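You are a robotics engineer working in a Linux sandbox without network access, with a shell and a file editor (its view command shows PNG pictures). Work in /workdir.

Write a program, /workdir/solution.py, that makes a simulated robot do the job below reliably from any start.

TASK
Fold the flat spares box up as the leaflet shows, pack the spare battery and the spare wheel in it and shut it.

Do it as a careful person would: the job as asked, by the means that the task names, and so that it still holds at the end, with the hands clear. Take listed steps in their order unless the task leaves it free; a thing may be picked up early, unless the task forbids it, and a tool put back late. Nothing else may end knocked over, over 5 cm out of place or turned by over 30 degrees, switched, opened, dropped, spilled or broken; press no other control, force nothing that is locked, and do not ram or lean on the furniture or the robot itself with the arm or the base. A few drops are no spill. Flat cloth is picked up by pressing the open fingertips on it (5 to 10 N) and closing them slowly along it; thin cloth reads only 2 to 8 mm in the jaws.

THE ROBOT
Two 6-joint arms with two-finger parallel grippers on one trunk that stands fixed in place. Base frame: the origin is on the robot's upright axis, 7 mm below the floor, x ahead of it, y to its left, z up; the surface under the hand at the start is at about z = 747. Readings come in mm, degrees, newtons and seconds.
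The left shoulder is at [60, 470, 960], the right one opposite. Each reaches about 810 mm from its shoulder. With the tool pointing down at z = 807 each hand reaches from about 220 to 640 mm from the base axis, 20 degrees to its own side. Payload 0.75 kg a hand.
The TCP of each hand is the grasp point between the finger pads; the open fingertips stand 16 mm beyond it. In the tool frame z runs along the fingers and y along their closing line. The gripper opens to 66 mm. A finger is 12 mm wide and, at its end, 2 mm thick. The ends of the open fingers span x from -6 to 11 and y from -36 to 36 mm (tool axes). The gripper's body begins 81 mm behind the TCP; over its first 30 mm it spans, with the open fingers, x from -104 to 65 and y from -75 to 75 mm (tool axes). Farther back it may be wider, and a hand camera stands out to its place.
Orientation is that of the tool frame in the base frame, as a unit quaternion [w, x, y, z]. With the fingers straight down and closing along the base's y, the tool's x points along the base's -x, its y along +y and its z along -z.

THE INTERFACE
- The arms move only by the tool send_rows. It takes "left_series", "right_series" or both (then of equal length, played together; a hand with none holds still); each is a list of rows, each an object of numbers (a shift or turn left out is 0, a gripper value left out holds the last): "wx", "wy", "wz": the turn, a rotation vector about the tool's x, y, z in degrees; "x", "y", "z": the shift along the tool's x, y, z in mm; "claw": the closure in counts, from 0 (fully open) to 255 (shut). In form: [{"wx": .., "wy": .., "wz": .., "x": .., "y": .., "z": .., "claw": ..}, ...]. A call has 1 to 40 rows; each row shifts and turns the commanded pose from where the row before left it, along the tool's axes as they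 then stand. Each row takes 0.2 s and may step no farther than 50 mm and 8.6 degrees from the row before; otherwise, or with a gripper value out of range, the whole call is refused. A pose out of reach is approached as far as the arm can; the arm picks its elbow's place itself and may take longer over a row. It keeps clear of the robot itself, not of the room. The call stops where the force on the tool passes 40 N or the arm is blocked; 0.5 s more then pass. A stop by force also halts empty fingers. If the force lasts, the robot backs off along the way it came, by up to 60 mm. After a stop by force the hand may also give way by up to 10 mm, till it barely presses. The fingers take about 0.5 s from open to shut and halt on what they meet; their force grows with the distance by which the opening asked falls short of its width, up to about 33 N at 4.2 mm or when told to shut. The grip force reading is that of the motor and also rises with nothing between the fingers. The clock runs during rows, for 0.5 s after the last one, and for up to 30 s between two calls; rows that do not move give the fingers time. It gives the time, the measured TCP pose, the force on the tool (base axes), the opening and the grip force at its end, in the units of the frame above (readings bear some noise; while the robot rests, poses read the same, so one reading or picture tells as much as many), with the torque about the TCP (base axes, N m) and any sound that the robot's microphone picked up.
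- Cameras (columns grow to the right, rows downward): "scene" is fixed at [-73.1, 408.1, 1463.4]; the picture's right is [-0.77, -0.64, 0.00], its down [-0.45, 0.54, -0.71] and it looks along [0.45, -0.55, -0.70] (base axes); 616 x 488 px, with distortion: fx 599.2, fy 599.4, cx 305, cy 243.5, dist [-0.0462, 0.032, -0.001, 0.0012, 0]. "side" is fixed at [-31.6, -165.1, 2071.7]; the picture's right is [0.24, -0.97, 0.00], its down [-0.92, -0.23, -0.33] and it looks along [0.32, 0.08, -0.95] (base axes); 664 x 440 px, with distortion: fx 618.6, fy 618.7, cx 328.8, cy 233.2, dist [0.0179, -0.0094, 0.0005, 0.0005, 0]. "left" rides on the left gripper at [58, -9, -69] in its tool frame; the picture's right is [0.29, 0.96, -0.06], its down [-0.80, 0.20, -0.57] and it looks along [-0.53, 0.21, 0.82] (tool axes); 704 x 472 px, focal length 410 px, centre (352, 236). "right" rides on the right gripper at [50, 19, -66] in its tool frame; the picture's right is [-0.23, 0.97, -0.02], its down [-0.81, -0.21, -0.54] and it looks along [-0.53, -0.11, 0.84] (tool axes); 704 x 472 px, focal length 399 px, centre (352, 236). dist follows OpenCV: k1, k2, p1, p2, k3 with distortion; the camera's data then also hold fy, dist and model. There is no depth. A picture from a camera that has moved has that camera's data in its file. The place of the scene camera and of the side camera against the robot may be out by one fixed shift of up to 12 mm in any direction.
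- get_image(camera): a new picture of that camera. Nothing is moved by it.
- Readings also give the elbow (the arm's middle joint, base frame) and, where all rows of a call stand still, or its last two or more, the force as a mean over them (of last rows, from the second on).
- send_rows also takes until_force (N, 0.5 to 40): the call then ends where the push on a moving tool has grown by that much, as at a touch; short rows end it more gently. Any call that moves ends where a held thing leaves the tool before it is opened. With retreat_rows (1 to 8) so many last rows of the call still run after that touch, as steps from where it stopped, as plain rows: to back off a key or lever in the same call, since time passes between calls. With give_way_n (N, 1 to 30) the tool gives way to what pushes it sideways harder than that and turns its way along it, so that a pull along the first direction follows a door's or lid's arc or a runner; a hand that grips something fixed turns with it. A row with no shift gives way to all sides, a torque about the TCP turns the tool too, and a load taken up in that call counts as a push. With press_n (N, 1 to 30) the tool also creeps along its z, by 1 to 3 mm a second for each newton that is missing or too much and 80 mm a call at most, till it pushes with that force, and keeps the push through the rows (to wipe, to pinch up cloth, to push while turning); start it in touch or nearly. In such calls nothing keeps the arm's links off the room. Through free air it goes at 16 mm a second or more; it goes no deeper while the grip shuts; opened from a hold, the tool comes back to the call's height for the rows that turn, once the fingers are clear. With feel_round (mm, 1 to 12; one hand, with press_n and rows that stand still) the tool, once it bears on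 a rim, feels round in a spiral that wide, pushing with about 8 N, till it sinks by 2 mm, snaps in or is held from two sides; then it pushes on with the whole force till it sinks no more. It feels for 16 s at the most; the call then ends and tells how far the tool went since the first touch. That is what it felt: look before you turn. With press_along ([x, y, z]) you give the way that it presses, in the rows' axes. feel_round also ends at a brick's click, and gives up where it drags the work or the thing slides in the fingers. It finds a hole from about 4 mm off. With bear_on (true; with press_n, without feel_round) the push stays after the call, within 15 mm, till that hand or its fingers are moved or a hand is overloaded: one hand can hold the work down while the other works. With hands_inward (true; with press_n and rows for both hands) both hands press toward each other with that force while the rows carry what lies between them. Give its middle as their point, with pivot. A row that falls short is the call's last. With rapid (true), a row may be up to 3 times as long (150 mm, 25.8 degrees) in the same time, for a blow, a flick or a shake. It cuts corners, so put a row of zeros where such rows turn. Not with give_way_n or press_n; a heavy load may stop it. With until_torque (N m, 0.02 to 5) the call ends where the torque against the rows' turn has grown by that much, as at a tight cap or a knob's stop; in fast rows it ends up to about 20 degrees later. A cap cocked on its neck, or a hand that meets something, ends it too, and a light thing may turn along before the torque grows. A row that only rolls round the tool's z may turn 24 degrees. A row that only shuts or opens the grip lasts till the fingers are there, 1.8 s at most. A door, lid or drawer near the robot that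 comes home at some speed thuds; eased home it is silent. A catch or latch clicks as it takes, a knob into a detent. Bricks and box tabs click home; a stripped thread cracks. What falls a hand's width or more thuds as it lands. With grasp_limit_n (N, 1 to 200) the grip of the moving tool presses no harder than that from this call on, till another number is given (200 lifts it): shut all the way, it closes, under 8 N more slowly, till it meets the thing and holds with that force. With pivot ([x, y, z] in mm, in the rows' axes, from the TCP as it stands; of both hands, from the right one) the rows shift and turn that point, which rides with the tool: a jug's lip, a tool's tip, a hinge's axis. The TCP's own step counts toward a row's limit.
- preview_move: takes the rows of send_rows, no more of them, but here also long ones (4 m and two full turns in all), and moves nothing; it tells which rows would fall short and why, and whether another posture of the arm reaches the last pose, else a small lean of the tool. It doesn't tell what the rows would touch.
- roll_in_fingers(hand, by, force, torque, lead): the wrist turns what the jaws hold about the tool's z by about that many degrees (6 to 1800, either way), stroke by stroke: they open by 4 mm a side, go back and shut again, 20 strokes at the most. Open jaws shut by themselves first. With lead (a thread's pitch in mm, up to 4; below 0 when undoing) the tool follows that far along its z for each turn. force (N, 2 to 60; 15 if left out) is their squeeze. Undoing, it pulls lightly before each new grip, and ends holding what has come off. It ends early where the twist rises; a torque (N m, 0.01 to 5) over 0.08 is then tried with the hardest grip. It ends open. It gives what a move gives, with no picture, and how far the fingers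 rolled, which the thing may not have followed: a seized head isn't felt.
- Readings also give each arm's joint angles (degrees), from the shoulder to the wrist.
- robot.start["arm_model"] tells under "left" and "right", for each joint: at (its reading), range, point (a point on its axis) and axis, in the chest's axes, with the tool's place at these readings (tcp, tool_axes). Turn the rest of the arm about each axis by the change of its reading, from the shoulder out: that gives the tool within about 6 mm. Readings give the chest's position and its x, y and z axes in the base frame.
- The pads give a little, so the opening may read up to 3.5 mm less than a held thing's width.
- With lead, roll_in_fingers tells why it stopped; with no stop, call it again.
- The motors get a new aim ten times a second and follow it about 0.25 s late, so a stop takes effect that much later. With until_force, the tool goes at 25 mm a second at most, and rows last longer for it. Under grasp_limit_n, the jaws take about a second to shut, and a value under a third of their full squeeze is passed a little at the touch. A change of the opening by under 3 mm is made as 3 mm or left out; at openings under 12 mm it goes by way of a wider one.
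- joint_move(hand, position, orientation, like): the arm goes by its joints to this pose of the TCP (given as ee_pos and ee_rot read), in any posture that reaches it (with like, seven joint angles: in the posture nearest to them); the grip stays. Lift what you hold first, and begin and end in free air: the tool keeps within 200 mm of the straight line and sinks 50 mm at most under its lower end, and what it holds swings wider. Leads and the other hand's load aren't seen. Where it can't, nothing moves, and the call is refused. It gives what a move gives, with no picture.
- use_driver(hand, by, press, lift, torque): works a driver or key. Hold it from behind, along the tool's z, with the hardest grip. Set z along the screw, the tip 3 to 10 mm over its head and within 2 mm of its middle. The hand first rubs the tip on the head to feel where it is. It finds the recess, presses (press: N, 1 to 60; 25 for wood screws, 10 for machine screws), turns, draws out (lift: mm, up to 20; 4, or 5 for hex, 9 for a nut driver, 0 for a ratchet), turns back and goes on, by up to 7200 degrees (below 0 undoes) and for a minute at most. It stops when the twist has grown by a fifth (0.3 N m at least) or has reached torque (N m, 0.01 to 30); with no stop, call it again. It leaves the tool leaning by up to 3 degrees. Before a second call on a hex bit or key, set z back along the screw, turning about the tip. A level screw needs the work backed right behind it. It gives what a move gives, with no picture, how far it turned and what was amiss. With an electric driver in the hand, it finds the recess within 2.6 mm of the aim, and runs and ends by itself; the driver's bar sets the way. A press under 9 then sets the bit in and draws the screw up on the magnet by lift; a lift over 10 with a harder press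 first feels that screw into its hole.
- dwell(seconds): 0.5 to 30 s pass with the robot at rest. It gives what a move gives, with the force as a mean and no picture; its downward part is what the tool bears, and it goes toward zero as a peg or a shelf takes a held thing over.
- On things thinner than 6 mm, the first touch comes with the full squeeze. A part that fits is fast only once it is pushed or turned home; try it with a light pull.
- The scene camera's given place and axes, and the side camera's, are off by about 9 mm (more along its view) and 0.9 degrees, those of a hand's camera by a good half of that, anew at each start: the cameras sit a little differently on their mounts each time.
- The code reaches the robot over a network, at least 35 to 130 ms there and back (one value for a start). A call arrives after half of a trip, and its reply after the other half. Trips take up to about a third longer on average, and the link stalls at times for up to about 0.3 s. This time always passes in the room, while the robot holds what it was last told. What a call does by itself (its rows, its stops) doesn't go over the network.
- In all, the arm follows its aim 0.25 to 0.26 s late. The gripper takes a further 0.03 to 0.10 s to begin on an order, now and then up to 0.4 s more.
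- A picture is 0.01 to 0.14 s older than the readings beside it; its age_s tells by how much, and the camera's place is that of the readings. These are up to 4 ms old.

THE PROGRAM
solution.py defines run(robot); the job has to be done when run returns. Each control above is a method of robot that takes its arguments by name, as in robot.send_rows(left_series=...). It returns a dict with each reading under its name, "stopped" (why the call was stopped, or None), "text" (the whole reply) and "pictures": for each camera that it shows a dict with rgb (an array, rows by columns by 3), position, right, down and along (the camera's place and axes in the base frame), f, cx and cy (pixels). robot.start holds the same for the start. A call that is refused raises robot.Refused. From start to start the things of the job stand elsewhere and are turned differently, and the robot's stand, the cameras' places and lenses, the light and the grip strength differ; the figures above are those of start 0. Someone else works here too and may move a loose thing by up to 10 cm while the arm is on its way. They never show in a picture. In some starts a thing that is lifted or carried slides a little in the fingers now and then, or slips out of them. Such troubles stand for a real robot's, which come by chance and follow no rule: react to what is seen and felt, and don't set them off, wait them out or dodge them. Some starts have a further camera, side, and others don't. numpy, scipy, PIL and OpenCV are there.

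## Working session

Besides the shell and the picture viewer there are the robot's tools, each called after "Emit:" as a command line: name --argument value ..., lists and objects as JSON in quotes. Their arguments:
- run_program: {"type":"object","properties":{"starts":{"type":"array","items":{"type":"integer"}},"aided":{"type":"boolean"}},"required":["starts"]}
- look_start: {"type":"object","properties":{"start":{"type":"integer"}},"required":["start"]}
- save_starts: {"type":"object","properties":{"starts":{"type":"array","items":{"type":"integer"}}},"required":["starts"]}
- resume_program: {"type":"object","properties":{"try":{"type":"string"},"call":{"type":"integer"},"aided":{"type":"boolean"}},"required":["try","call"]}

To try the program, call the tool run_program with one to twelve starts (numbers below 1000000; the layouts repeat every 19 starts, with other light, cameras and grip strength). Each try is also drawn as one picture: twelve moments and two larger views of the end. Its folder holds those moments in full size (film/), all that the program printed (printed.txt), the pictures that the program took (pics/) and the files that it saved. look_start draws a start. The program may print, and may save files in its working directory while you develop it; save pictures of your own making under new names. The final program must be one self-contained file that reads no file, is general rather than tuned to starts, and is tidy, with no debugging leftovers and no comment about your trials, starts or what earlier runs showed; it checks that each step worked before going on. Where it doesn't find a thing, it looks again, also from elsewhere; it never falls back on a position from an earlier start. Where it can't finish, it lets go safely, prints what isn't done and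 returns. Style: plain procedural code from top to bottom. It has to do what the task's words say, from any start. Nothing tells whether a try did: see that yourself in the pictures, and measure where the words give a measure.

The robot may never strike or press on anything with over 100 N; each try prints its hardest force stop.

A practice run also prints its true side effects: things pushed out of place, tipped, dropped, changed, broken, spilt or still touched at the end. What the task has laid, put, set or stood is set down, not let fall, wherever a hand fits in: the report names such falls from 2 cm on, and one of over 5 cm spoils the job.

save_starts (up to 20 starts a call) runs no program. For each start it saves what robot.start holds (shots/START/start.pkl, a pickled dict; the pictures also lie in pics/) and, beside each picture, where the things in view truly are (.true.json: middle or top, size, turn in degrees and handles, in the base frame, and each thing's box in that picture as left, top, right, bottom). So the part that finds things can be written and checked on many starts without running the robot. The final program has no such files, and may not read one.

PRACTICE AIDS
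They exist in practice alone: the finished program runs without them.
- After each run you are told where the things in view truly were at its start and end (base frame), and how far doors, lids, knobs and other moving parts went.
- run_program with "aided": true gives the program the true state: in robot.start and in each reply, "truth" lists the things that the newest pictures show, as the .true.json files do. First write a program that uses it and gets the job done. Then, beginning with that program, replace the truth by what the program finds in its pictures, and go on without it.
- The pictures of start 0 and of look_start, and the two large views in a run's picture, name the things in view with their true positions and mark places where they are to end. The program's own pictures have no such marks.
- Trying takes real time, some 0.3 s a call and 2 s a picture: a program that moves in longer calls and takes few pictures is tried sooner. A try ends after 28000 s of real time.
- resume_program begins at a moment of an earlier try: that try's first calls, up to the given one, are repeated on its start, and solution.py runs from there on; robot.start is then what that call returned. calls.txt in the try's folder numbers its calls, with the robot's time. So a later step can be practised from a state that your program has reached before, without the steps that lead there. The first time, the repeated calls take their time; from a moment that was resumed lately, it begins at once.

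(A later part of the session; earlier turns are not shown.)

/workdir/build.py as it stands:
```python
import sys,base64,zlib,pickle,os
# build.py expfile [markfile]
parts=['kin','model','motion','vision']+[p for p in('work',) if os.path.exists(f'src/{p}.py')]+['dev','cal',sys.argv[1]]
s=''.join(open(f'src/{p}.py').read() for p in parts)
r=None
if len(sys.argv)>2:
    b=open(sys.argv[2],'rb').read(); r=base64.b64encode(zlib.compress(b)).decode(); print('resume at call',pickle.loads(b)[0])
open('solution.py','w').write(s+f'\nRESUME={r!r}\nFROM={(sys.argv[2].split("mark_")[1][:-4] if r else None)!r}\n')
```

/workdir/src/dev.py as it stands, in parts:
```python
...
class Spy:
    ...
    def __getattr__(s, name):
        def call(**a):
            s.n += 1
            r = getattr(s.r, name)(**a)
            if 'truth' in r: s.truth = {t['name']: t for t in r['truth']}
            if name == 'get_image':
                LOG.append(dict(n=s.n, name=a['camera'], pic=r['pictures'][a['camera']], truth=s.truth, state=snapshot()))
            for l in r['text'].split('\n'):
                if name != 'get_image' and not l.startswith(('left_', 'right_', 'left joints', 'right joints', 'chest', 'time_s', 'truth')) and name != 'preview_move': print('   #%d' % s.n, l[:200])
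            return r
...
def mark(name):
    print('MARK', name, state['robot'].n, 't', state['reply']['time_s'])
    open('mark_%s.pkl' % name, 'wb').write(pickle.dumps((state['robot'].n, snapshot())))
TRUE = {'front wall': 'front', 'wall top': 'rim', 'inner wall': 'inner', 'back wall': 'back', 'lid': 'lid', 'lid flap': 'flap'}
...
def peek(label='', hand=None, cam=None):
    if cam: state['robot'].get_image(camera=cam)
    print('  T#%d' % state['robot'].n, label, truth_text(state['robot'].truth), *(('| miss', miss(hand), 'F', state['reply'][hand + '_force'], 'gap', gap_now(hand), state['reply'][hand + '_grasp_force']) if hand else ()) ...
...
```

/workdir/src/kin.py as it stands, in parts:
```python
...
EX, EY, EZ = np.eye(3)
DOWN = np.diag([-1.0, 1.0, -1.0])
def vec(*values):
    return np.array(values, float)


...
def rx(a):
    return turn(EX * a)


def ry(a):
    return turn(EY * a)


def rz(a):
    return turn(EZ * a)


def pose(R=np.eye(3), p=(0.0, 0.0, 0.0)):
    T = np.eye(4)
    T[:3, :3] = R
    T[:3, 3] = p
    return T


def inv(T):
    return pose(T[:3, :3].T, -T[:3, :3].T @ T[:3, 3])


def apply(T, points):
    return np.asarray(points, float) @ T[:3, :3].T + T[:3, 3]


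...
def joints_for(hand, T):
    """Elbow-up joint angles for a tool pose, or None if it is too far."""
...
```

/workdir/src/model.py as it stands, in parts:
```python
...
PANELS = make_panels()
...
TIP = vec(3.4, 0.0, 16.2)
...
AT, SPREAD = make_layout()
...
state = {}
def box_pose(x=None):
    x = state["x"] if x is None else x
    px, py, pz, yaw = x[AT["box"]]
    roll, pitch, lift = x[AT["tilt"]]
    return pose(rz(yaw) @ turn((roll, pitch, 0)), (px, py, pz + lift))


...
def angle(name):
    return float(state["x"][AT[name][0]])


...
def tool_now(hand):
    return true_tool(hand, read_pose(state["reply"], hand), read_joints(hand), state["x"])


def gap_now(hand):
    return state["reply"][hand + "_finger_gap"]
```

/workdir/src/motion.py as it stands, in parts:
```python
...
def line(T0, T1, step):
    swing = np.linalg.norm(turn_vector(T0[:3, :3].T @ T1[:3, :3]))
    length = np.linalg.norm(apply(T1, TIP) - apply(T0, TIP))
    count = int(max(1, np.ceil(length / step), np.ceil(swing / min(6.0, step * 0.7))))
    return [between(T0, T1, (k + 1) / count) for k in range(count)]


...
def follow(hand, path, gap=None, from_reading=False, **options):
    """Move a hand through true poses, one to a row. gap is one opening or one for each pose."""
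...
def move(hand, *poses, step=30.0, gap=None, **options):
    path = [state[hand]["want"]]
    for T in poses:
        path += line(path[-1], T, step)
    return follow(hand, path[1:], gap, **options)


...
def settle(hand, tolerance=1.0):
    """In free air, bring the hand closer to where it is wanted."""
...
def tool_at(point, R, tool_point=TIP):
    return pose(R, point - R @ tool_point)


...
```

```bash
cd /workdir && cat $(ls -d runs/* | tail -1)/out.txt; ls $(ls -d runs/* | tail -1)/pics
```

```text
LIMIT 8
down A [-81.9   3.1] Brel [-56.1  -1.1] angle 0.0 gap 65.8 0.1 [-0.8, -7.0, 25.8] 390.0
shut A [-82.    3.1] Brel [-46.4  -1. ] angle 0.0 gap 56.0 8.2 [-10.7, -10.8, 21.2] 390.0
tilt 0.0 A [-80.9   3. ] Brel [-44.7  -0.9] angle 2.8 gap 55.3 6.9 [-11.0, -11.1, 20.1] 392.0
tilt 4.0 A [-80.5   3.4] Brel [-44.3  -0.3] angle 7.7 gap 55.1 5.8 [-11.3, -9.8, 19.2] 392.0
tilt 6.0 A [-80.6   3.3] Brel [-44.4  -0.2] angle 10.1 gap 55.0 7.9 [-10.2, -6.2, 19.6] 393.0
tilt 7.0 A [-80.4   3.3] Brel [-44.3  -0.2] angle 10.8 gap 55.0 8.8 [-12.3, -7.9, 18.6] 393.0
tilt 8.0 A [-80.    3.3] Brel [-44.   0.] angle 12.4 gap 55.0 8.5 [-12.8, -9.5, 19.2] 393.0
tilt 8.5 A [-79.9   3.3] Brel [-43.9  -0. ] angle 12.5 gap 55.0 7.3 [-8.6, -7.6, 19.2] 393.0
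tilt 9.0 A [-79.9   3.4] Brel [-43.8   0.1] angle 12.9 gap 54.8 7.7 [-8.6, -6.5, 18.9] 393.0
tilt 9.5 A [-80.    3.3] Brel [-43.8   0.1] angle 13.3 gap 54.8 8.1 [-8.7, -7.6, 15.0] 393.0
tilt 10.0 A [-79.8   3.3] Brel [-43.7   0.3] angle 13.9 gap 54.8 7.6 [-10.9, -8.5, 16.7] 393.0
tilt 11.0 A [-79.8   3.4] Brel [-43.7   0.5] angle 14.9 gap 54.7 7.7 [-9.8, -8.0, 16.8] 393.0
tilt 12.0 A [-83.8   3.6] Brel [-30.3   9.8] angle 0.0 gap 38.8 0.2 [-2.0, -3.5, 9.8] 390.0
unload A [-97.9   7.8] Brel [-17.1   8.5] angle 0.0 gap 11.0 0.1 [-0.7, -1.0, -6.7] 388.0
  T#69 up box [388.0, -182.0, 736.0] -1.0 tilt 0  | miss [ 0.1 -0.  -0.2] F [6.2, 8.2, -1.0] gap 66.0 0.1
fit right 208 210 [-3.  3.  0.  0.] [ 388.3 -184.8  733.9   -1.1] [ 0.  0.  0.  0. -0.  0.]
LIMIT 4
down A [-81.3   3.2] Brel [-55.7  -1.2] angle 0.0 gap 66.0 0.1 [-2.6, -6.3, 25.8] 388.0
shut A [-79.7   3.1] Brel [-45.2  -1.1] angle -0.0 gap 57.1 6.0 [-7.2, -7.8, 23.0] 391.0
tilt 0.0 A [-79.   3.] Brel [-44.4  -1. ] angle 2.7 gap 56.9 4.0 [-11.6, -12.1, 23.1] 391.0
tilt 4.0 A [-78.7   3.2] Brel [-44.2  -0.6] angle 7.2 gap 56.8 3.9 [-11.9, -11.6, 22.0] 392.0
tilt 6.0 A [-78.3   3.3] Brel [-44.   -0.3] angle 9.9 gap 56.8 3.8 [-11.1, -12.1, 21.6] 392.0
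tilt 7.0 A [-78.4   3.4] Brel [-44.1   0.3] angle 10.3 gap 56.8 3.5 [-9.3, -10.0, 19.5] 392.0
tilt 8.0 A [-80.7   3.3] Brel [-31.9   7. ] angle 0.3 gap 43.0 0.9 [-0.6, -5.8, 13.1] 390.0
unload A [-92.6   4.9] Brel [-24.1   6.4] angle 0.3 gap 23.2 0.2 [-2.8, -2.3, -5.5] 388.0
  T#84 up box [393.0, -180.0, 735.0] -1.0 tilt 0  | miss [-0.   0.8  0.6] F [-4.7, -5.8, -0.1] gap 66.0 0.1
fit right 201 202 [6. 3. 0. 0.] [ 392.9 -182.3  733.9   -1.6] [-0.   0.  -0.   0.   0.   0.2]
074_right.json
074_right.png
088_right.json
088_right.png
106_right.json
106_right.png
```

```bash
cd /workdir && cat > src/exp6.py <<'E'
def main():
    B = box_pose(); RB = B[:3, :3]
    L, h = 'left', 'right'
    def finger(R, toward, gap):
        side = np.sign(R[:, 1] @ toward)
        return vec(-1.6 if R[2, 0] > 0 else 8.4, side * gap / 2, 16.2)
    def atL(x, z, tilt, gap):
        R = RB @ ry(tilt) @ rx(-28) @ rz(90) @ DOWN
        return tool_at(apply(B, (x, 45, z)), R, finger(R, RB[:, 0], gap))
    def atR(x, z, tilt=-10):
        R = RB @ ry(tilt) @ rx(25) @ rz(-90) @ DOWN
        return tool_at(apply(B, (x, -20, z)), R, finger(R, -RB[:, 0], 66))
    print(joints_for(L, atL(-80, 3, 0, 66)), joints_for(h, atR(-146, 0)))
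    move(h, atR(-146, 100), atR(-146, 12)); settle(h, .6); move(h, atR(-146, 0.8), step=3)
    move(L, pose(p=(0, 80, 60)) @ atL(-80, 30, -2.4, 66), atL(-80, 10, -2.4, 66)); settle(L, .6)
    move(L, atL(-80, -5, -2.2, 66), step=3); peek('down', L)
    follow(L, line(state[L]['want'], atL(-79, -5, -2.2, 59), 1), gap=0, grasp_limit_n=7); peek('shut', L)
    move(L, atL(-79, -5, 3.5, gap_now(L)), step=3); peek('tilt', L)
    move(h, atR(-134, 0.8), step=3); peek('under', h, 'right')
    def arc(a, r=44):
        a = np.radians(a); return atR(-91.5 - r * np.cos(a) + 1.7, r * np.sin(a) - 5)
    move(h, arc(12), step=3); peek('12', h)
    follow(L, line(state[L]['want'], atL(-79, -7, 3.5, 66), 1), gap=66); peek('open', L)
    for a in (16, 20, 25, 30, 40):
        move(h, arc(a), step=3); peek('lift %d' % a, h)
    mark('lifted')
    last = 40
    for top in (40, 60, 90, 105):
        move(h, *[arc(a) for a in range(last, top + 1, 5)], step=8); peek('fold %d' % top, h)
        last = max(top - 60, 10)
        move(h, *[arc(a) for a in range(top, last - 1, -5)], step=8); peek('back', h)
    peek('pic', h, 'right')
    state['robot'].dwell(seconds=10); peek('later', h, 'scene')
    mark('up')
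E
python3 build.py exp6 runs/006_start10/mark_cal.pkl
```

```text
resume at call 45
```

Emit:
resume_program --try "006_start10" --call 45 --aided true

```text
start 10: the program ran to its end; ended at 146 s after 30 calls; force stops 1, the hardest at 40 N; side effects: the hand isn't clear of pit box; picture: runs/012_start10/film.png
truly, at the start (base frame, mm): flat spares box middle [390.0, -187.0, 735.0], turned 179.0 degrees; spare battery middle [449.0, 105.0, 743.0], turned -31.0 degrees; flat spares box inside top [390.0, -189.0, 737.0], turned 179.0 degrees; spare wheel middle [343.0, 54.0, 743.0], turned -85.0 degrees; flat spares box right side middle [274.0, -185.0, 735.0], turned to 0.0 degrees (shut 90.0, open 0.0); flat spares box right front ear middle [276.0, -63.0, 735.0], turned to -0.0 degrees (shut 90.0, open 0.0); flat spares box front wall middle [392.0, -66.0, 735.0], turned to -0.0 degrees (shut 90.0, open 0.0); flat spares box wall top middle [392.0, -39.0, 735.0], turned to -0.0 degrees (shut 90.0, open 0.0); flat spares box right back ear middle [272.0, -305.0, 735.0], turned to 0.0 degrees (shut 90.0, open 0.0); flat spares box back wall middle [388.0, -308.0, 735.0], turned to -0.0 degrees (shut 90.0, open 0.0); flat spares box inner wall middle [392.0, -12.0, 735.0], turned to 0.0 degrees (shut 90.0, open 0.0); flat spares box left side middle [505.0, -189.0, 735.0], turned to 0.0 degrees (shut 90.0, open 0.0); flat spares box left front ear middle [507.0, -66.0, 735.0], turned to -0.0 degrees (shut 90.0, open 0.0); flat spares box left back ear middle [503.0, -309.0, 735.0], turned to 0.0 degrees (shut 90.0, open 0.0); flat spares box right lid wing middle [280.0, -425.0, 735.0], turned to 0.0 degrees (shut 90.0, open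 0.0); flat spares box lid middle [386.0, -423.0, 735.0], turned to 0.0 degrees (shut 90.0, open 0.0)
truly, at the end (base frame, mm): flat spares box middle [391.0, -187.0, 736.0], turned 180.0 degrees; spare battery middle [449.0, 105.0, 743.0], turned -31.0 degrees; flat spares box inside top [391.0, -188.0, 737.0], turned 180.0 degrees; spare wheel middle [343.0, 54.0, 743.0], turned -85.0 degrees; flat spares box right side middle [275.0, -186.0, 736.0], turned to 0.0 degrees (shut 90.0, open 0.0); flat spares box right front ear middle [276.0, -64.0, 736.0], turned to 0.0 degrees (shut 90.0, open 0.0); flat spares box right back ear middle [275.0, -306.0, 736.0], turned to 0.0 degrees (shut 90.0, open 0.0); flat spares box front wall middle [392.0, -66.0, 735.0], turned to 0.0 degrees (shut 90.0, open 0.0); flat spares box back wall middle [390.0, -307.0, 736.0], turned to -0.0 degrees (shut 90.0, open 0.0); flat spares box wall top middle [392.0, -39.0, 736.0], turned to 0.0 degrees (shut 90.0, open 0.0); flat spares box inner wall middle [392.0, -12.0, 736.0], turned to -0.0 degrees (shut 90.0, open 0.0); flat spares box left side middle [506.0, -187.0, 736.0], turned to -0.0 degrees (shut 90.0, open 0.0); flat spares box right lid wing middle [283.0, -426.0, 736.0], turned to 0.0 degrees (shut 90.0, open 0.0); flat spares box left back ear middle [505.0, -308.0, 736.0], turned to 0.0 degrees (shut 90.0, open 0.0); flat spares box lid middle [389.0, -423.0, 735.0], turned to 0.0 degrees (shut 90.0, open 0.0); flat spares box left front ear middle [507.0, -65.0, 736.0], turned to 0.0 degrees (shut 90.0, open 0.0)
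truly, parts that move: flat spares box right side turns from 90 (shut) to 0 (open) degrees: 0 at the start, 0 to 1.2 on the way, 0 at the end; flat spares box right front ear turns from 90 (shut) to 0 (open) degrees: -0 at the start, -0 to -0 on the way, 0 at the end; flat spares box front wall turns from 90 (shut) to 0 (open) degrees: -0 at the start, -0 to -0 on the way, 0 at the end; flat spares box wall top turns from 90 (shut) to 0 (open) degrees: -0 at the start, -0 to -0 on the way, 0 at the end; flat spares box right back ear turns from 90 (shut) to 0 (open) degrees: 0 at the start, 0 to 0 on the way, 0 at the end; flat spares box back wall turns from 90 (shut) to 0 (open) degrees: -0 at the start, -0 to -0 on the way, -0 at the end; flat spares box inner wall turns from 90 (shut) to 0 (open) degrees: 0 at the start, 0 to 0 on the way, -0 at the end; flat spares box left side turns from 90 (shut) to 0 (open) degrees: 0 at the start, 0 to 0 on the way, -0 at the end
```

```bash
cd /workdir && cat $(ls -d runs/* | tail -1)/out.txt; ls $(ls -d runs/* | tail -1)/pics
```

```text
[ 66.9  59.4  56.9  17.8  39.2 144.4] [ 44.   20.6 142.3 124.8  13.2   9.7]
   #46 right hand out of reach, approached as far as the arm can: row 33 (row 33: the arm would meet the robot's body; short by 12.0 mm and 0.0 degrees)
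STOPPED None
  T#53 down box [390.0, -188.0, 736.0] -1.0 tilt 0  | miss [-0.1 -3.8  8. ] F [-8.9, 19.7, 11.9] gap 66.0 0.1
  T#54 shut box [392.0, -189.0, 736.0] -1.0 tilt 0  | miss [-2.1 -5.3  7.9] F [-7.9, 14.1, 9.4] gap 51.8 3.8
  T#55 tilt box [395.0, -189.0, 735.0] -1.0 tilt 0  | miss [ 0.9 -4.5  7.6] F [-2.8, 4.8, 7.8] gap 34.8 0.0
   #56 stops so far: 1, the hardest at 40 N
   #56 stopped in row 4 (right hand): the force on the tool passed its limit at 40 N (the readings are from after the stop); the commanded pose is now the measured one
STOPPED stopped in row 4 (right hand): the force on the tool passed its limit at 40 N (the readings are from after the stop); the commanded pose is now the measured one
  T#57 under box [390.0, -187.0, 736.0] 0.0 tilt 0  | miss [0. 0. 0.] F [-1.5, -3.2, 10.3] gap 66.0 0.0
   #58 stops so far: 1, the hardest at 40 N
  T#58 12 box [391.0, -187.0, 736.0] 0.0 tilt 0  | miss [0.8 0.6 2.9] F [0.5, -1.0, -4.7] gap 66.0 0.1
   #59 stops so far: 1, the hardest at 40 N
  T#59 open box [391.0, -187.0, 736.0] 0.0 tilt 0  | miss [ 3.  -4.8 16. ] F [9.3, -16.7, -7.0] gap 65.9 0.2
   #60 stops so far: 1, the hardest at 40 N
  T#60 lift 16 box [391.0, -187.0, 736.0] 0.0 tilt 0  | miss [0.8 1.1 2.1] F [0.0, -0.8, -4.2] gap 66.0 0.1
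   #61 stops so far: 1, the hardest at 40 N
  T#61 lift 20 box [391.0, -187.0, 736.0] 0.0 tilt 0  | miss [0.5 0.6 2.6] F [-0.8, -0.1, -2.9] gap 66.0 0.1
   #62 stops so far: 1, the hardest at 40 N
  T#62 lift 25 box [391.0, -187.0, 736.0] 0.0 tilt 0  | miss [0.3 0.5 2.4] F [-0.3, -0.5, -4.0] gap 66.0 0.1
   #63 stops so far: 1, the hardest at 40 N
  T#63 lift 30 box [391.0, -187.0, 736.0] 0.0 tilt 0  | miss [0.7 0.6 2.9] F [-0.4, -0.6, -2.9] gap 66.0 0.0
   #64 stops so far: 1, the hardest at 40 N
  T#64 lift 40 box [391.0, -187.0, 736.0] 0.0 tilt 0  | miss [1.5 0.9 3.1] F [-2.1, 0.1, -2.8] gap 66.0 0.0
MARK lifted 64 t 111.7
   #65 stops so far: 1, the hardest at 40 N
  T#65 fold 40 box [391.0, -187.0, 736.0] 0.0 tilt 0  | miss [1.8 1.1 3.3] F [-1.0, -0.9, -3.7] gap 66.0 0.0
   #66 stops so far: 1, the hardest at 40 N
  T#66 back box [391.0, -187.0, 736.0] 0.0 tilt 0  | miss [2.3 1.8 3.4] F [0.3, 2.4, 1.4] gap 66.0 0.2
   #67 stops so far: 1, the hardest at 40 N
  T#67 fold 60 box [391.0, -187.0, 736.0] 0.0 tilt 0  | miss [1.7 0.9 3.2] F [-0.1, 0.5, -4.0] gap 66.0 0.1
   #68 stops so far: 1, the hardest at 40 N
  T#68 back box [391.0, -187.0, 736.0] 0.0 tilt 0  | miss [2.7 0.8 3.6] F [1.7, 1.4, 1.9] gap 66.0 0.0
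   #69 stops so far: 1, the hardest at 40 N
  T#69 fold 90 box [391.0, -187.0, 736.0] 0.0 tilt 0  | miss [ 2.2 -0.   2.1] F [-6.5, -3.6, 3.2] gap 66.0 0.1
   #70 stops so far: 1, the hardest at 40 N
  T#70 back box [391.0, -187.0, 736.0] 0.0 tilt 0  | miss [2.2 0.7 3.1] F [1.9, 0.7, 1.6] gap 66.0 0.0
   #71 stops so far: 1, the hardest at 40 N
  T#71 fold 105 box [391.0, -187.0, 736.0] 0.0 tilt 0  | miss [1.8 0.3 1.5] F [-7.9, -4.3, 2.2] gap 66.0 0.1
   #72 stops so far: 1, the hardest at 40 N
  T#72 back box [391.0, -187.0, 736.0] 0.0 tilt 0  | miss [2.3 2.4 4.6] F [1.5, 0.0, 2.7] gap 66.0 0.1
  T#73 pic box [391.0, -187.0, 736.0] 0.0 tilt 0  | miss [2.3 2.4 4.6] F [1.5, 0.0, 2.7] gap 66.0 0.1
   #74 stops so far: 1, the hardest at 40 N
  T#75 later box [391.0, -187.0, 736.0] 0.0 tilt 0  | miss [2.3 2.4 4.6] F [1.5, 0.0, 2.7] gap 66.0 0.1
MARK up 75 t 134.7
073_right.json
073_right.png
094_right.json
094_right.png
097_scene.json
097_scene.png
```

```bash
cd /workdir && sed -i "s/'chest', 'time_s', 'truth'))/'chest', 'time_s', 'truth', 'stops so far'))/" src/dev.py && cat > src/exp7.py <<'E'
def main():
    B = box_pose(); RB = B[:3, :3]
    h = 'right'
    # near back ear: hinge Y=-93, end Y=-148.6
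    def at(y, z, tilt, gap, f=1):
        return tool_at(apply(B, (-111, y, z)), RB @ rx(-tilt) @ DOWN, TIP + f * EY * gap / 2)
    def show(l):
        T = inv(B) @ tool_now(h); g = gap_now(h)
        peek('%s A %s B %s' % (l, apply(T, TIP + EY * g / 2)[1:], apply(T, TIP - EY * g / 2)[1:]), h)
    move(h, at(-87, 80, -2.4, 66), at(-87, 10, -2.4, 66)); settle(h, .6)
    move(h, at(-87, -3, -2.2, 66), step=3); show('down')
    follow(h, line(state[h]['want'], at(-87, -3, -2.2, 61), 1), gap=0, grasp_limit_n=5); show('shut')
    for t in (5, 10, 20, 30, 40):
        move(h, at(-87, -3, t, max(55, gap_now(h))), step=3); show('tilt %d' % t)
        if gap_now(h) < 52: break
    move(h, at(-87, 4, t, max(55, gap_now(h))), step=3); show('unload')
    T = state[h]['want']
    follow(h, [pose(p=(0, 0, 6)) @ T] * 3, gap=66); show('open')
    move(h, pose(p=(0, 0, 70)) @ T, at(-160, 70, -10, 66, -1), step=20); show('up')
    state['robot'].dwell(seconds=5); show('later')
    def arc(a, r=45):
        a = np.radians(a); return at(-93 - r * np.cos(a), 1.5 + r * np.sin(a), -10, 66, -1)
    move(h, at(-160, 5, -10, 66, -1), step=20); settle(h)
    last = 5
    for top in (60, 90, 110, 130, 150):
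        move(h, *[arc(a) for a in range(last, top + 1, 5)], step=8); show('fold %d' % top)
        last = max(top - 70, 10)
        move(h, *[arc(a) for a in range(top, last - 1, -5)], step=8); show('back')
    state['robot'].dwell(seconds=20); peek('later', h, 'right')
E
python3 build.py exp7 runs/006_start10/mark_cal.pkl
```

```text
resume at call 45
```

Emit:
resume_program --try "006_start10" --call 45 --aided true

```text
start 10: the program ran to its end; ended at 172 s after 32 calls; force stops 0; side effects: none; picture: runs/013_start10/film.png
truly, at the start (base frame, mm): flat spares box middle [390.0, -187.0, 735.0], turned 179.0 degrees; spare battery middle [449.0, 105.0, 743.0], turned -31.0 degrees; flat spares box inside top [390.0, -189.0, 737.0], turned 179.0 degrees; spare wheel middle [343.0, 54.0, 743.0], turned -85.0 degrees; flat spares box right side middle [274.0, -185.0, 735.0], turned to 0.0 degrees (shut 90.0, open 0.0); flat spares box right front ear middle [276.0, -63.0, 735.0], turned to -0.0 degrees (shut 90.0, open 0.0); flat spares box front wall middle [392.0, -66.0, 735.0], turned to -0.0 degrees (shut 90.0, open 0.0); flat spares box wall top middle [392.0, -39.0, 735.0], turned to -0.0 degrees (shut 90.0, open 0.0); flat spares box right back ear middle [272.0, -305.0, 735.0], turned to 0.0 degrees (shut 90.0, open 0.0); flat spares box back wall middle [388.0, -308.0, 735.0], turned to -0.0 degrees (shut 90.0, open 0.0); flat spares box inner wall middle [392.0, -12.0, 735.0], turned to 0.0 degrees (shut 90.0, open 0.0); flat spares box left side middle [505.0, -189.0, 735.0], turned to 0.0 degrees (shut 90.0, open 0.0); flat spares box left front ear middle [507.0, -66.0, 735.0], turned to -0.0 degrees (shut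 90.0, open 0.0); flat spares box left back ear middle [503.0, -309.0, 735.0], turned to 0.0 degrees (shut 90.0, open 0.0); flat spares box right lid wing middle [280.0, -425.0, 735.0], turned to 0.0 degrees (shut 90.0, open 0.0); flat spares box lid middle [386.0, -423.0, 735.0], turned to 0.0 degrees (shut 90.0, open 0.0)
truly, at the end (base frame, mm): flat spares box middle [393.0, -179.0, 736.0], turned 178.0 degrees; spare battery middle [449.0, 105.0, 743.0], turned -31.0 degrees; flat spares box inside top [393.0, -180.0, 737.0], turned 178.0 degrees; spare wheel middle [343.0, 54.0, 743.0], turned -85.0 degrees; flat spares box right back ear middle [274.0, -294.0, 743.0], turned to 15.1 degrees (shut 90.0, open 0.0); flat spares box right side middle [277.0, -175.0, 735.0], turned to -0.0 degrees (shut 90.0, open 0.0); flat spares box back wall middle [389.0, -299.0, 736.0], turned to -0.0 degrees (shut 90.0, open 0.0); flat spares box right lid wing middle [280.0, -415.0, 736.0], turned to 0.0 degrees (shut 90.0, open 0.0); flat spares box lid middle [385.0, -415.0, 735.0], turned to 0.0 degrees (shut 90.0, open 0.0); flat spares box right front ear middle [281.0, -53.0, 736.0], turned to 0.0 degrees (shut 90.0, open 0.0); flat spares box left back ear middle [505.0, -303.0, 736.0], turned to 0.0 degrees (shut 90.0, open 0.0); flat spares box front wall middle [397.0, -58.0, 736.0], turned to 0.0 degrees (shut 90.0, open 0.0); flat spares box left side middle [509.0, -182.0, 736.0], turned to 0.0 degrees (shut 90.0, open 0.0); flat spares box wall top middle [398.0, -31.0, 736.0], turned to -0.0 degrees (shut 90.0, open 0.0); flat spares box left lid wing middle [491.0, -421.0, 735.0], turned to -0.0 degrees (shut 90.0, open 0.0); flat spares box inner wall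 middle [399.0, -4.0, 736.0], turned to -0.0 degrees (shut 90.0, open 0.0)
truly, parts that move: flat spares box right side turns from 90 (shut) to 0 (open) degrees: 0 at the start, -0.1 to 0 on the way, -0 at the end; flat spares box right front ear turns from 90 (shut) to 0 (open) degrees: -0 at the start, -0 to -0 on the way, 0 at the end; flat spares box front wall turns from 90 (shut) to 0 (open) degrees: -0 at the start, -0 to -0 on the way, 0 at the end; flat spares box wall top turns from 90 (shut) to 0 (open) degrees: -0 at the start, -0 to -0 on the way, -0 at the end; flat spares box right back ear turns from 90 (shut) to 0 (open) degrees: 0 at the start, 0 to 46.7 on the way, 15.1 at the end; flat spares box back wall turns from 90 (shut) to 0 (open) degrees: -0 at the start, -0 to -0 on the way, -0 at the end; flat spares box inner wall turns from 90 (shut) to 0 (open) degrees: 0 at the start, 0 to 0 on the way, -0 at the end; flat spares box left side turns from 90 (shut) to 0 (open) degrees: 0 at the start, 0 to 0 on the way, 0 at the end
```

```bash
cd /workdir && cat $(ls -d runs/* | tail -1)/out.txt; ls $(ls -d runs/* | tail -1)/pics
```

```text
  T#50 down A [-85.8   2.6] B [-151.7   -0.3] box [390.0, -187.0, 736.0] -1.0 tilt 0  | miss [-0.4  1.3  5.4] F [-9.0, -7.9, 32.3] gap 66.0 0.1
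  T#51 shut A [-86.1   2.5] B [-151.6   -0.3] box [390.0, -187.0, 736.0] -1.0 tilt 0  | miss [-0.4 -1.4  5.3] F [-10.3, -14.5, 28.5] gap 65.6 5.2
  T#52 tilt 5 A [-86.3   2.8] B [-146.9    7.5] box [390.0, -187.0, 736.0] -1.0 tilt 0 near back ear 7.6 | miss [0.2 3.1 5.3] F [-14.1, -8.6, 24.1] gap 60.8 6.1
  T#53 tilt 10 A [-86.2   3.2] B [-145.9   13.1] box [390.0, -186.0, 736.0] -1.0 tilt 0 near back ear 13.2 | miss [0.6 0.9 5.9] F [-12.4, -13.0, 28.9] gap 60.5 5.3
  T#54 tilt 20 A [-86.1   3.5] B [-142.4   23.7] box [390.0, -186.0, 736.0] -1.0 tilt 0 near back ear 24.7 | miss [0.9 1.2 6.3] F [-10.9, -11.3, 28.5] gap 59.8 4.1
  T#55 tilt 30 A [-85.7   3.7] B [-136.6   33.1] box [390.0, -186.0, 736.0] -1.0 tilt 0 near back ear 36.0 | miss [1.1 1.7 6.5] F [-9.1, -10.4, 28.1] gap 58.8 4.9
  T#56 tilt 40 A [-85.6   4.4] B [-130.1   41.2] box [390.0, -186.0, 736.0] -1.0 tilt 0 near back ear 46.7 | miss [1.2 1.7 6.9] F [-7.3, -5.9, 22.8] gap 57.8 3.8
   #57 stopped in row 3 (right hand): the held thing left the tool; the commanded pose is now the measured one
STOPPED stopped in row 3 (right hand): the held thing left the tool; the commanded pose is now the measured one
  T#57 unload A [-96.6  12.4] B [-121.1   33. ] box [391.0, -183.0, 736.0] -1.0 tilt 0 near back ear 19.4 | miss [0. 0. 0.] F [0.3, 0.4, -0.4] gap 32.0 0.1
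  T#58 open A [-80.5  10.6] B [-131.1   52.4] box [392.0, -181.0, 736.0] -1.0 tilt 0 near back ear 19.4 | miss [1.2 3.  2.8] F [4.3, 6.3, -6.2] gap 65.6 0.0
  T#59 up A [-92.4  85.6] B [-156.9   73.9] box [392.0, -181.0, 736.0] -1.0 tilt 0 near back ear 19.4 | miss [1.5 2.8 4. ] F [6.9, 5.0, -2.8] gap 65.6 0.1
  T#60 later A [-92.4  85.6] B [-156.9   73.9] box [392.0, -181.0, 736.0] -1.0 tilt 0 near back ear 19.4 | miss [1.5 2.8 4. ] F [6.9, 5.0, -2.8] gap 65.6 0.1
  T#66 fold 60 A [-53.   51.8] B [-117.6   40.4] box [393.0, -179.0, 736.0] -2.0 tilt 0 near back ear 20.7 | miss [ 0.6 -2.3 -0.1] F [-1.1, -1.5, -6.5] gap 65.6 0.0
  T#67 back A [-73.2  21.1] B [-137.8    9.9] box [393.0, -179.0, 736.0] -2.0 tilt 0 near back ear 15.0 | miss [-0.1 -0.7  0.5] F [2.5, 2.2, 4.5] gap 65.6 0.0
  T#68 fold 90 A [-30.   57.3] B [-94.6  46. ] box [393.0, -179.0, 736.0] -2.0 tilt 0 near back ear 15.1 | miss [ 0.6 -1.8 -0.6] F [-5.9, -5.8, 1.6] gap 65.6 0.1
  T#69 back A [-71.3  29.2] B [-135.9   18.1] box [393.0, -179.0, 736.0] -2.0 tilt 0 near back ear 15.1 | miss [-0.6 -0.8  1. ] F [2.8, 2.0, 5.2] gap 65.6 0.0
  T#70 fold 110 A [-13.1  55.6] B [-77.8  44.4] box [393.0, -179.0, 736.0] -2.0 tilt 0 near back ear 15.1 | miss [ 0.  -0.4  0.5] F [-6.2, -5.4, 0.9] gap 65.6 0.0
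  T#71 back A [-63.5  41.3] B [-128.1   29.9] box [393.0, -179.0, 736.0] -2.0 tilt 0 near back ear 15.1 | miss [-0.6 -0.8 -0.6] F [1.9, 2.0, 3.7] gap 65.6 0.1
  T#72 fold 130 A [ 0.2 47.5] B [-64.5  36.4] box [393.0, -179.0, 736.0] -2.0 tilt 0 near back ear 15.1 | miss [-0.9 -0.6  0.2] F [-5.0, -5.9, 3.9] gap 65.6 0.1
  T#73 back A [-49.8  52.7] B [-114.5   41.6] box [393.0, -179.0, 736.0] -2.0 tilt 0 near back ear 15.1 | miss [-0.7  0.9  1. ] F [2.7, 2.1, 3.5] gap 65.6 0.0
  T#74 fold 150 A [ 9.7 34.8] B [-55.   23.9] box [393.0, -179.0, 736.0] -2.0 tilt 0 near back ear 15.1 | miss [-0.1 -1.1 -0.4] F [-5.4, -5.9, 4.0] gap 65.6 0.0
  T#75 back A [-36.   57.4] B [-100.6   46.3] box [393.0, -179.0, 736.0] -2.0 tilt 0 near back ear 15.1 | miss [-0.1  0.   0.3] F [6.0, 6.2, -5.4] gap 65.6 0.1
  T#77 later box [393.0, -179.0, 736.0] -2.0 tilt 0 near back ear 15.1 | miss [-0.1  0.   0.3] F [6.0, 6.2, -5.4] gap 65.6 0.1
101_right.json
101_right.png
```

```bash
cd /workdir && cat >> src/dev.py <<'E'
def true_box():
    T = state['robot'].truth
    P, Q = [(0, 0)], [T['flat spares box']['centre'][:2]] if 'flat spares box' in T else []
    if not Q: P = []
    for k, n in (('right side', 'near side'), ('left side', 'far side'), ('front wall', 'front'), ('back wall', 'back')):
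        if 'flat spares box ' + k in T: P.append(PANELS[n][1][:2]); Q.append(T['flat spares box ' + k]['pivot'][:2])
    P, Q = np.array(P, float), np.array(Q, float)
    p, q = (P - P.mean(0)) @ (1, 1j), (Q - Q.mean(0)) @ (1, 1j)
    yaw = np.degrees(np.angle((q * p.conj()).sum()))
    return vec(*(Q.mean(0) - rz(yaw)[:2, :2] @ P.mean(0)), 0, yaw)
def sync():
    state['x'][AT['box']] = true_box() + state['bias']
def true_angle(name):
    for k, t in state['robot'].truth.items():
        if TRUE.get(k[16:]) == name: return t['now']
E
cat > src/exp7.py <<'E'
def main():
    B = box_pose(); RB = B[:3, :3]
    h = 'right'; L = 'left'
    # near back ear: hinge Y=-93, end Y=-148.6
    def at(y, z, tilt, gap, f=1):
        return tool_at(apply(B, (-111, y, z)), RB @ rx(-tilt) @ DOWN, TIP + f * EY * gap / 2)
    def show(l):
        T = inv(B) @ tool_now(h); g = gap_now(h)
        peek('%s B %s' % (l, apply(T, TIP - EY * g / 2)[1:]))
    move(h, at(-87, 80, -2.4, 66), at(-87, 10, -2.4, 66)); settle(h, .6)
    state['bias'] = state['x'][AT['box']] - true_box()
    move(h, at(-87, -1, -2.0, 66), step=3); show('down')
    follow(h, line(state[h]['want'], at(-87, -1, -2.0, 61), 1), gap=0, grasp_limit_n=5); show('shut')
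    for t in (5, 20, 30):
        move(h, at(-87, -1, t, max(55, gap_now(h))), step=3); show('tilt %d' % t)
    move(h, at(-87, -1, 8, gap_now(h)), step=3); show('eased')
    follow(h, line(state[h]['want'], at(-87, 2, 8, 66), 1), gap=66); show('open')
    T = state[h]['want']
    move(h, pose(p=(0, 0, 30)) @ T, step=20); show('up')
    RL = RB @ rx(-30) @ rz(90) @ DOWN
    move(L, tool_at(apply(B, (-40, 120, 100)), RL), tool_at(apply(B, (-40, 60, 12)), RL), gap=66); settle(L)
    move(L, tool_at(apply(B, (-40, 60, -3)), RL), step=4); peek('hold', L)
    sync(); B = box_pose()
    def arc(a, r=45):
        a = np.radians(a); return at(-93 - r * np.cos(a), 1.5 + r * np.sin(a), -35 + min(max(np.degrees(a) - 40, 0) * .5, 40), 66, -1)
    move(h, at(-165, 50, -35, 66, -1), at(-165, 3, -35, 66, -1), step=20); settle(h)
    last = 0
    for top in (40, 60, 90, 110, 130, 150, 165):
        move(h, *[arc(a) for a in range(last, top + 1, 5)], step=8); show('fold %d' % top)
        last = max(int(top * .4), 10)
        move(h, *[arc(a) for a in range(top, last - 1, -5)], step=8); show('back')
    state['robot'].dwell(seconds=20); peek('later', h, 'right')
    mark('ear')
E
python3 build.py exp7 runs/006_start10/mark_cal.pkl
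```

```text
resume at call 45
```

Emit:
resume_program --try "006_start10" --call 45 --aided true

```text
start 10: the program ran to its end; ended at 177 s after 31 calls; force stops 1, the hardest at 46 N; side effects: pit box is still touched; picture: runs/014_start10/film.png
truly, at the start (base frame, mm): flat spares box middle [390.0, -187.0, 735.0], turned 179.0 degrees; spare battery middle [449.0, 105.0, 743.0], turned -31.0 degrees; flat spares box inside top [390.0, -189.0, 737.0], turned 179.0 degrees; spare wheel middle [343.0, 54.0, 743.0], turned -85.0 degrees; flat spares box right side middle [274.0, -185.0, 735.0], turned to 0.0 degrees (shut 90.0, open 0.0); flat spares box right front ear middle [276.0, -63.0, 735.0], turned to -0.0 degrees (shut 90.0, open 0.0); flat spares box front wall middle [392.0, -66.0, 735.0], turned to -0.0 degrees (shut 90.0, open 0.0); flat spares box wall top middle [392.0, -39.0, 735.0], turned to -0.0 degrees (shut 90.0, open 0.0); flat spares box right back ear middle [272.0, -305.0, 735.0], turned to 0.0 degrees (shut 90.0, open 0.0); flat spares box back wall middle [388.0, -308.0, 735.0], turned to -0.0 degrees (shut 90.0, open 0.0); flat spares box inner wall middle [392.0, -12.0, 735.0], turned to 0.0 degrees (shut 90.0, open 0.0); flat spares box left side middle [505.0, -189.0, 735.0], turned to 0.0 degrees (shut 90.0, open 0.0); flat spares box left front ear middle [507.0, -66.0, 735.0], turned to -0.0 degrees (shut 90.0, open 0.0); flat spares box left back ear middle [503.0, -309.0, 735.0], turned to 0.0 degrees (shut 90.0, open 0.0); flat spares box right lid wing middle [280.0, -425.0, 735.0], turned to 0.0 degrees (shut 90.0, open 0.0); flat spares box lid middle [386.0, -423.0, 735.0], turned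 to 0.0 degrees (shut 90.0, open 0.0)
truly, at the end (base frame, mm): flat spares box middle [392.0, -186.0, 735.0], turned -180.0 degrees; spare battery middle [449.0, 105.0, 743.0], turned -31.0 degrees; flat spares box inside top [392.0, -188.0, 737.0], turned -180.0 degrees; spare wheel middle [343.0, 54.0, 743.0], turned -85.0 degrees; flat spares box front wall middle [392.0, -66.0, 736.0], turned to 0.0 degrees (shut 90.0, open 0.0); flat spares box right back ear middle [277.0, -306.0, 740.0], turned to 10.2 degrees (shut 90.0, open 0.0); flat spares box wall top middle [392.0, -38.0, 736.0], turned to -0.0 degrees (shut 90.0, open 0.0); flat spares box right front ear middle [277.0, -64.0, 736.0], turned to 0.0 degrees (shut 90.0, open 0.0); flat spares box right side middle [277.0, -187.0, 736.0], turned to 0.0 degrees (shut 90.0, open 0.0); flat spares box inner wall middle [392.0, -11.0, 736.0], turned to -0.0 degrees (shut 90.0, open 0.0); flat spares box back wall middle [393.0, -307.0, 735.0], turned to -0.0 degrees (shut 90.0, open 0.0); flat spares box left front ear middle [508.0, -64.0, 736.0], turned to 0.0 degrees (shut 90.0, open 0.0); flat spares box left side middle [508.0, -186.0, 736.0], turned to 0.0 degrees (shut 90.0, open 0.0); flat spares box right lid wing middle [287.0, -426.0, 735.0], turned to 0.0 degrees (shut 90.0, open 0.0); flat spares box lid middle [393.0, -423.0, 735.0], turned to 0.0 degrees (shut 90.0, open 0.0); flat spares box left back ear middle [508.0, -306.0, 736.0], turned to 0.0 degrees (shut 90.0, open 0.0)
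truly, parts that move: flat spares box right side turns from 90 (shut) to 0 (open) degrees: 0 at the start, -0.1 to 0 on the way, 0 at the end; flat spares box right front ear turns from 90 (shut) to 0 (open) degrees: -0 at the start, -0 to -0 on the way, 0 at the end; flat spares box front wall turns from 90 (shut) to 0 (open) degrees: -0 at the start, -0 to -0 on the way, 0 at the end; flat spares box wall top turns from 90 (shut) to 0 (open) degrees: -0 at the start, -0 to -0 on the way, -0 at the end; flat spares box right back ear turns from 90 (shut) to 0 (open) degrees: 0 at the start, 0 to 34.4 on the way, 10.2 at the end; flat spares box back wall turns from 90 (shut) to 0 (open) degrees: -0 at the start, -0 to -0 on the way, -0 at the end; flat spares box inner wall turns from 90 (shut) to 0 (open) degrees: 0 at the start, 0 to 0 on the way, -0 at the end; flat spares box left side turns from 90 (shut) to 0 (open) degrees: 0 at the start, 0 to 0 on the way, 0 at the end
```

```bash
cd /workdir && cat $(ls -d runs/* | tail -1)/out.txt; ls $(ls -d runs/* | tail -1)/pics
```

```text
  T#48 down B [-151.3   -0.1] box [390.0, -186.0, 736.0] -1.0 tilt 0 
  T#49 shut B [-150.8    0. ] box [390.0, -186.0, 736.0] -1.0 tilt 0 
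  T#50 tilt 5 B [-146.5    7.9] box [390.0, -186.0, 736.0] -1.0 tilt 0 near back ear 6.7
  T#51 tilt 20 B [-142.3   23.4] box [390.0, -186.0, 736.0] -1.0 tilt 0 near back ear 23.4
  T#52 tilt 30 B [-137.1   32.7] box [390.0, -186.0, 736.0] -1.0 tilt 0 near back ear 34.4
  T#53 eased B [-144.9   11.1] box [390.0, -184.0, 736.0] -1.0 tilt 0 near back ear 10.2
  T#54 open B [-150.    12.1] box [390.0, -183.0, 736.0] -1.0 tilt 0 near back ear 10.1
  T#55 up B [-150.8   38.6] box [390.0, -183.0, 736.0] -1.0 tilt 0 near back ear 10.1
  T#58 hold box [391.0, -186.0, 735.0] 0.0 tilt 0 near back ear 10.1 | miss [ 1.  -3.6  9.1] F [-6.5, 12.8, 9.0] gap 66.0 0.0
   #61 stopped in row 4 (right hand): the force on the tool passed its limit at 46 N (the readings are from after the stop); the commanded pose is now the measured one
STOPPED stopped in row 4 (right hand): the force on the tool passed its limit at 46 N (the readings are from after the stop); the commanded pose is now the measured one
  T#61 fold 40 B [-157.8    3.3] box [392.0, -186.0, 736.0] 0.0 tilt 0 near back ear 10.1
  T#62 back B [-137.1   19.1] box [392.0, -186.0, 736.0] 0.0 tilt 0 near back ear 10.1
  T#63 fold 60 B [-120.    40.9] box [392.0, -186.0, 736.0] 0.0 tilt 0 near back ear 10.1
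  T#64 back B [-135.9   22.5] box [392.0, -186.0, 736.0] 0.0 tilt 0 near back ear 10.1
  T#65 fold 90 B [-96.7  47.7] box [392.0, -186.0, 736.0] 0.0 tilt 0 near back ear 10.1
  T#66 back B [-127.6   33.6] box [392.0, -186.0, 736.0] 0.0 tilt 0 near back ear 10.1
  T#67 fold 110 B [-82.6  46.4] box [392.0, -186.0, 736.0] 0.0 tilt 0 near back ear 10.1
  T#68 back B [-125.9   35.6] box [392.0, -186.0, 736.0] 0.0 tilt 0 near back ear 10.2
  T#69 fold 130 B [-65.7  38.6] box [392.0, -186.0, 736.0] 0.0 tilt 0 near back ear 10.2
  T#70 back B [-119.2   39.1] box [392.0, -186.0, 736.0] 0.0 tilt 0 near back ear 10.2
  T#71 fold 150 B [-56.7  28.4] box [392.0, -186.0, 736.0] 0.0 tilt 0 near back ear 10.2
  T#72 back B [-116.2   41.8] box [392.0, -186.0, 736.0] 0.0 tilt 0 near back ear 10.2
  T#73 fold 165 B [-51.2  13.9] box [392.0, -186.0, 735.0] 0.0 tilt 0 near back ear 10.2
  T#74 back B [-109.5   44.9] box [392.0, -186.0, 735.0] 0.0 tilt 0 near back ear 10.2
  T#76 later box [392.0, -186.0, 735.0] 0.0 tilt 0 near back ear 10.2 | miss [-0.5 -1.   1. ] F [6.9, 5.3, -4.3] gap 66.0 0.0
MARK ear 76 t 156.0
101_right.json
101_right.png
```

```bash
cd /workdir && sed -i "s/at(-87, -1, 8, gap_now(h))/at(-87, -1, 16, gap_now(h))/; s/at(-87, 2, 8, 66)/at(-87, 2, 16, 66)/; s/at(-165, 3, -35/at(-165, 5, -35/; s/last = 0/last = 5/" src/exp7.py && python3 build.py exp7 runs/006_start10/mark_cal.pkl
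```

```text
resume at call 45
```

Emit:
resume_program --try "006_start10" --call 45 --aided true

```text
start 10: the program ran to its end; ended at 183 s after 36 calls; force stops 0; side effects: pit box is still touched; picture: runs/015_start10/film.png
truly, at the start (base frame, mm): flat spares box middle [390.0, -187.0, 735.0], turned 179.0 degrees; spare battery middle [449.0, 105.0, 743.0], turned -31.0 degrees; flat spares box inside top [390.0, -189.0, 737.0], turned 179.0 degrees; spare wheel middle [343.0, 54.0, 743.0], turned -85.0 degrees; flat spares box right side middle [274.0, -185.0, 735.0], turned to 0.0 degrees (shut 90.0, open 0.0); flat spares box right front ear middle [276.0, -63.0, 735.0], turned to -0.0 degrees (shut 90.0, open 0.0); flat spares box front wall middle [392.0, -66.0, 735.0], turned to -0.0 degrees (shut 90.0, open 0.0); flat spares box wall top middle [392.0, -39.0, 735.0], turned to -0.0 degrees (shut 90.0, open 0.0); flat spares box right back ear middle [272.0, -305.0, 735.0], turned to 0.0 degrees (shut 90.0, open 0.0); flat spares box back wall middle [388.0, -308.0, 735.0], turned to -0.0 degrees (shut 90.0, open 0.0); flat spares box inner wall middle [392.0, -12.0, 735.0], turned to 0.0 degrees (shut 90.0, open 0.0); flat spares box left side middle [505.0, -189.0, 735.0], turned to 0.0 degrees (shut 90.0, open 0.0); flat spares box left front ear middle [507.0, -66.0, 735.0], turned to -0.0 degrees (shut 90.0, open 0.0); flat spares box left back ear middle [503.0, -309.0, 735.0], turned to 0.0 degrees (shut 90.0, open 0.0); flat spares box right lid wing middle [280.0, -425.0, 735.0], turned to 0.0 degrees (shut 90.0, open 0.0); flat spares box lid middle [386.0, -423.0, 735.0], turned to 0.0 degrees (shut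 90.0, open 0.0)
truly, at the end (base frame, mm): flat spares box middle [392.0, -189.0, 735.0], turned 180.0 degrees; spare battery middle [449.0, 105.0, 743.0], turned -31.0 degrees; flat spares box inside top [392.0, -190.0, 737.0], turned 180.0 degrees; spare wheel middle [343.0, 54.0, 743.0], turned -85.0 degrees; flat spares box right back ear middle [276.0, -282.0, 762.0], turned to 88.7 degrees (shut 90.0, open 0.0); flat spares box front wall middle [393.0, -68.0, 736.0], turned to 0.0 degrees (shut 90.0, open 0.0); flat spares box wall top middle [393.0, -41.0, 736.0], turned to -0.0 degrees (shut 90.0, open 0.0); flat spares box right front ear middle [277.0, -65.0, 736.0], turned to 0.0 degrees (shut 90.0, open 0.0); flat spares box right side middle [276.0, -188.0, 735.0], turned to 0.0 degrees (shut 90.0, open 0.0); flat spares box inner wall middle [393.0, -14.0, 736.0], turned to -0.0 degrees (shut 90.0, open 0.0); flat spares box back wall middle [391.0, -309.0, 736.0], turned to 0.0 degrees (shut 90.0, open 0.0); flat spares box left front ear middle [508.0, -67.0, 736.0], turned to 0.0 degrees (shut 90.0, open 0.0); flat spares box right lid wing middle [284.0, -427.0, 736.0], turned to -0.0 degrees (shut 90.0, open 0.0); flat spares box left side middle [508.0, -190.0, 735.0], turned to -0.0 degrees (shut 90.0, open 0.0); flat spares box lid middle [390.0, -425.0, 736.0], turned to -0.0 degrees (shut 90.0, open 0.0); flat spares box left back ear middle [506.0, -310.0, 736.0], turned to 0.0 degrees (shut 90.0, open 0.0)
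truly, parts that move: flat spares box right side turns from 90 (shut) to 0 (open) degrees: 0 at the start, -0.1 to 0.4 on the way, 0 at the end; flat spares box right front ear turns from 90 (shut) to 0 (open) degrees: -0 at the start, -0 to -0 on the way, 0 at the end; flat spares box front wall turns from 90 (shut) to 0 (open) degrees: -0 at the start, -0 to -0 on the way, 0 at the end; flat spares box wall top turns from 90 (shut) to 0 (open) degrees: -0 at the start, -0 to -0 on the way, -0 at the end; flat spares box right back ear turns from 90 (shut) to 0 (open) degrees: 0 at the start, 0 to 166.8 on the way, 88.7 at the end; flat spares box back wall turns from 90 (shut) to 0 (open) degrees: -0 at the start, -0 to -0 on the way, 0 at the end; flat spares box inner wall turns from 90 (shut) to 0 (open) degrees: 0 at the start, 0 to 0 on the way, -0 at the end; flat spares box left side turns from 90 (shut) to 0 (open) degrees: 0 at the start, 0 to 0 on the way, -0 at the end
```

```bash
cd /workdir && cat $(ls -d runs/* | tail -1)/out.txt | sed 's/box .* tilt 0//'; ls $(ls -d runs/* | tail -1)/pics
```

```text
  T#50 down B [-151.5   -0.3]  
  T#51 shut B [-147.     0.2]  
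  T#52 tilt 5 B [-146.8    7.8]  near back ear 8.0
  T#53 tilt 20 B [-142.3   23.4]  near back ear 24.7
  T#54 tilt 30 B [-137.1   33. ]  near back ear 35.9
  T#55 eased B [-143.2   20.1]  near back ear 20.6
  T#56 open B [-149.    21.5]  near back ear 14.3
  T#57 up B [-150.5   50.2]  near back ear 14.3
  T#63 hold  near back ear 14.3 | miss [ 0.4 -3.8  8.8] F [-7.2, 13.6, 10.0] gap 66.0 0.1
  T#66 fold 40 B [-127.4   28.9]  near back ear 42.2
  T#67 back B [-134.1   17. ]  near back ear 27.9
  T#68 fold 60 B [-118.7   37.2]  near back ear 56.9
  T#69 back B [-133.7   20.1]  near back ear 31.0
  T#70 fold 90 B [-94.3  45.4]  near back ear 89.9
  T#71 back B [-125.8   31.6]  near back ear 45.6
  T#72 fold 110 B [-80.1  45.7]  near back ear 108.1
  T#73 back B [-123.9   33. ]  near back ear 54.6
  T#74 fold 130 B [-63.9  36. ]  near back ear 132.1
  T#75 back B [-118.6   38. ]  near back ear 67.5
  T#76 fold 150 B [-56.1  26.4]  near back ear 148.1
  T#77 back B [-114.4   40.4]  near back ear 78.0
  T#78 fold 165 B [-50.5  13.1]  near back ear 166.8
  T#79 back B [-108.1   43.6]  near back ear 88.7
  T#81 later  near back ear 88.7 | miss [-0.5  0.3 -0.2] F [7.1, 4.4, -4.3] gap 66.0 0.2
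MARK ear 81 t 161.8
107_right.json
107_right.png
```

```bash
cd /workdir && cat > src/exp8.py <<'E'
def main():
    sync(); B = box_pose(); RB = B[:3, :3]
    h = 'right'; L = 'left'
    R = RB @ rx(0) @ DOWN
    G = tool_at(apply(B, (-128, -93.5, 32)), R)
    move(h, pose(p=(0, 0, 40)) @ state[h]['want'], pose(p=(0, 0, 50)) @ G, G, step=15); settle(h)
    move(L, pose(p=(0, 0, 25)) @ state[L]['want'], step=5); peek('left up', L)
    follow(h, [G] * 5, gap=0, grasp_limit_n=20); peek('grip', h)
    move(h, pose(p=(0, 0, 25)) @ G, step=4); peek('lift', h, 'right')
    print([(k[16:], t['centre'][2], t.get('now')) for k, t in state['robot'].truth.items() if 'centre' in t])
    def finger(R, toward, gap):
        side = np.sign(R[:, 1] @ toward)
        return vec(-1.6 if R[2, 0] > 0 else 8.4, side * gap / 2, 16.2)
    def atL(x, z, tilt, gap):
        R = RB @ ry(tilt) @ rx(-28) @ rz(90) @ DOWN
        return tool_at(apply(B, (x, 45, z)), R, finger(R, RB[:, 0], gap))
    move(L, atL(-80, 60, -12, 66), atL(-80, 22, -12, 66), step=15); settle(L); peek('straddle', L)
    follow(L, line(state[L]['want'], atL(-80, 22, -12, 58), 1.5), gap=0, grasp_limit_n=6); peek('shut', L, 'left')
    follow(h, [state[h]['want']] * 3, gap=40); peek('let go', L)
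    move(h, pose(p=(0, 0, 90)) @ G, pose(p=(60, -120, 150)) @ G); peek('away', L)
    mark('held')
    for z in (15, 10, 5, 0, -6):
        move(L, atL(-80, z, -12, gap_now(L)), step=3); peek('down %d' % z, L)
    for t in (-5, 0, 10, 20, 30):
        move(L, atL(-80, -6, t, gap_now(L)), step=3); peek('tilt %d' % t, L)
    peek('', L, 'left'); mark('tilted')
E
python3 build.py exp8 runs/015_start10/mark_ear.pkl
```

```text
resume at call 81
```

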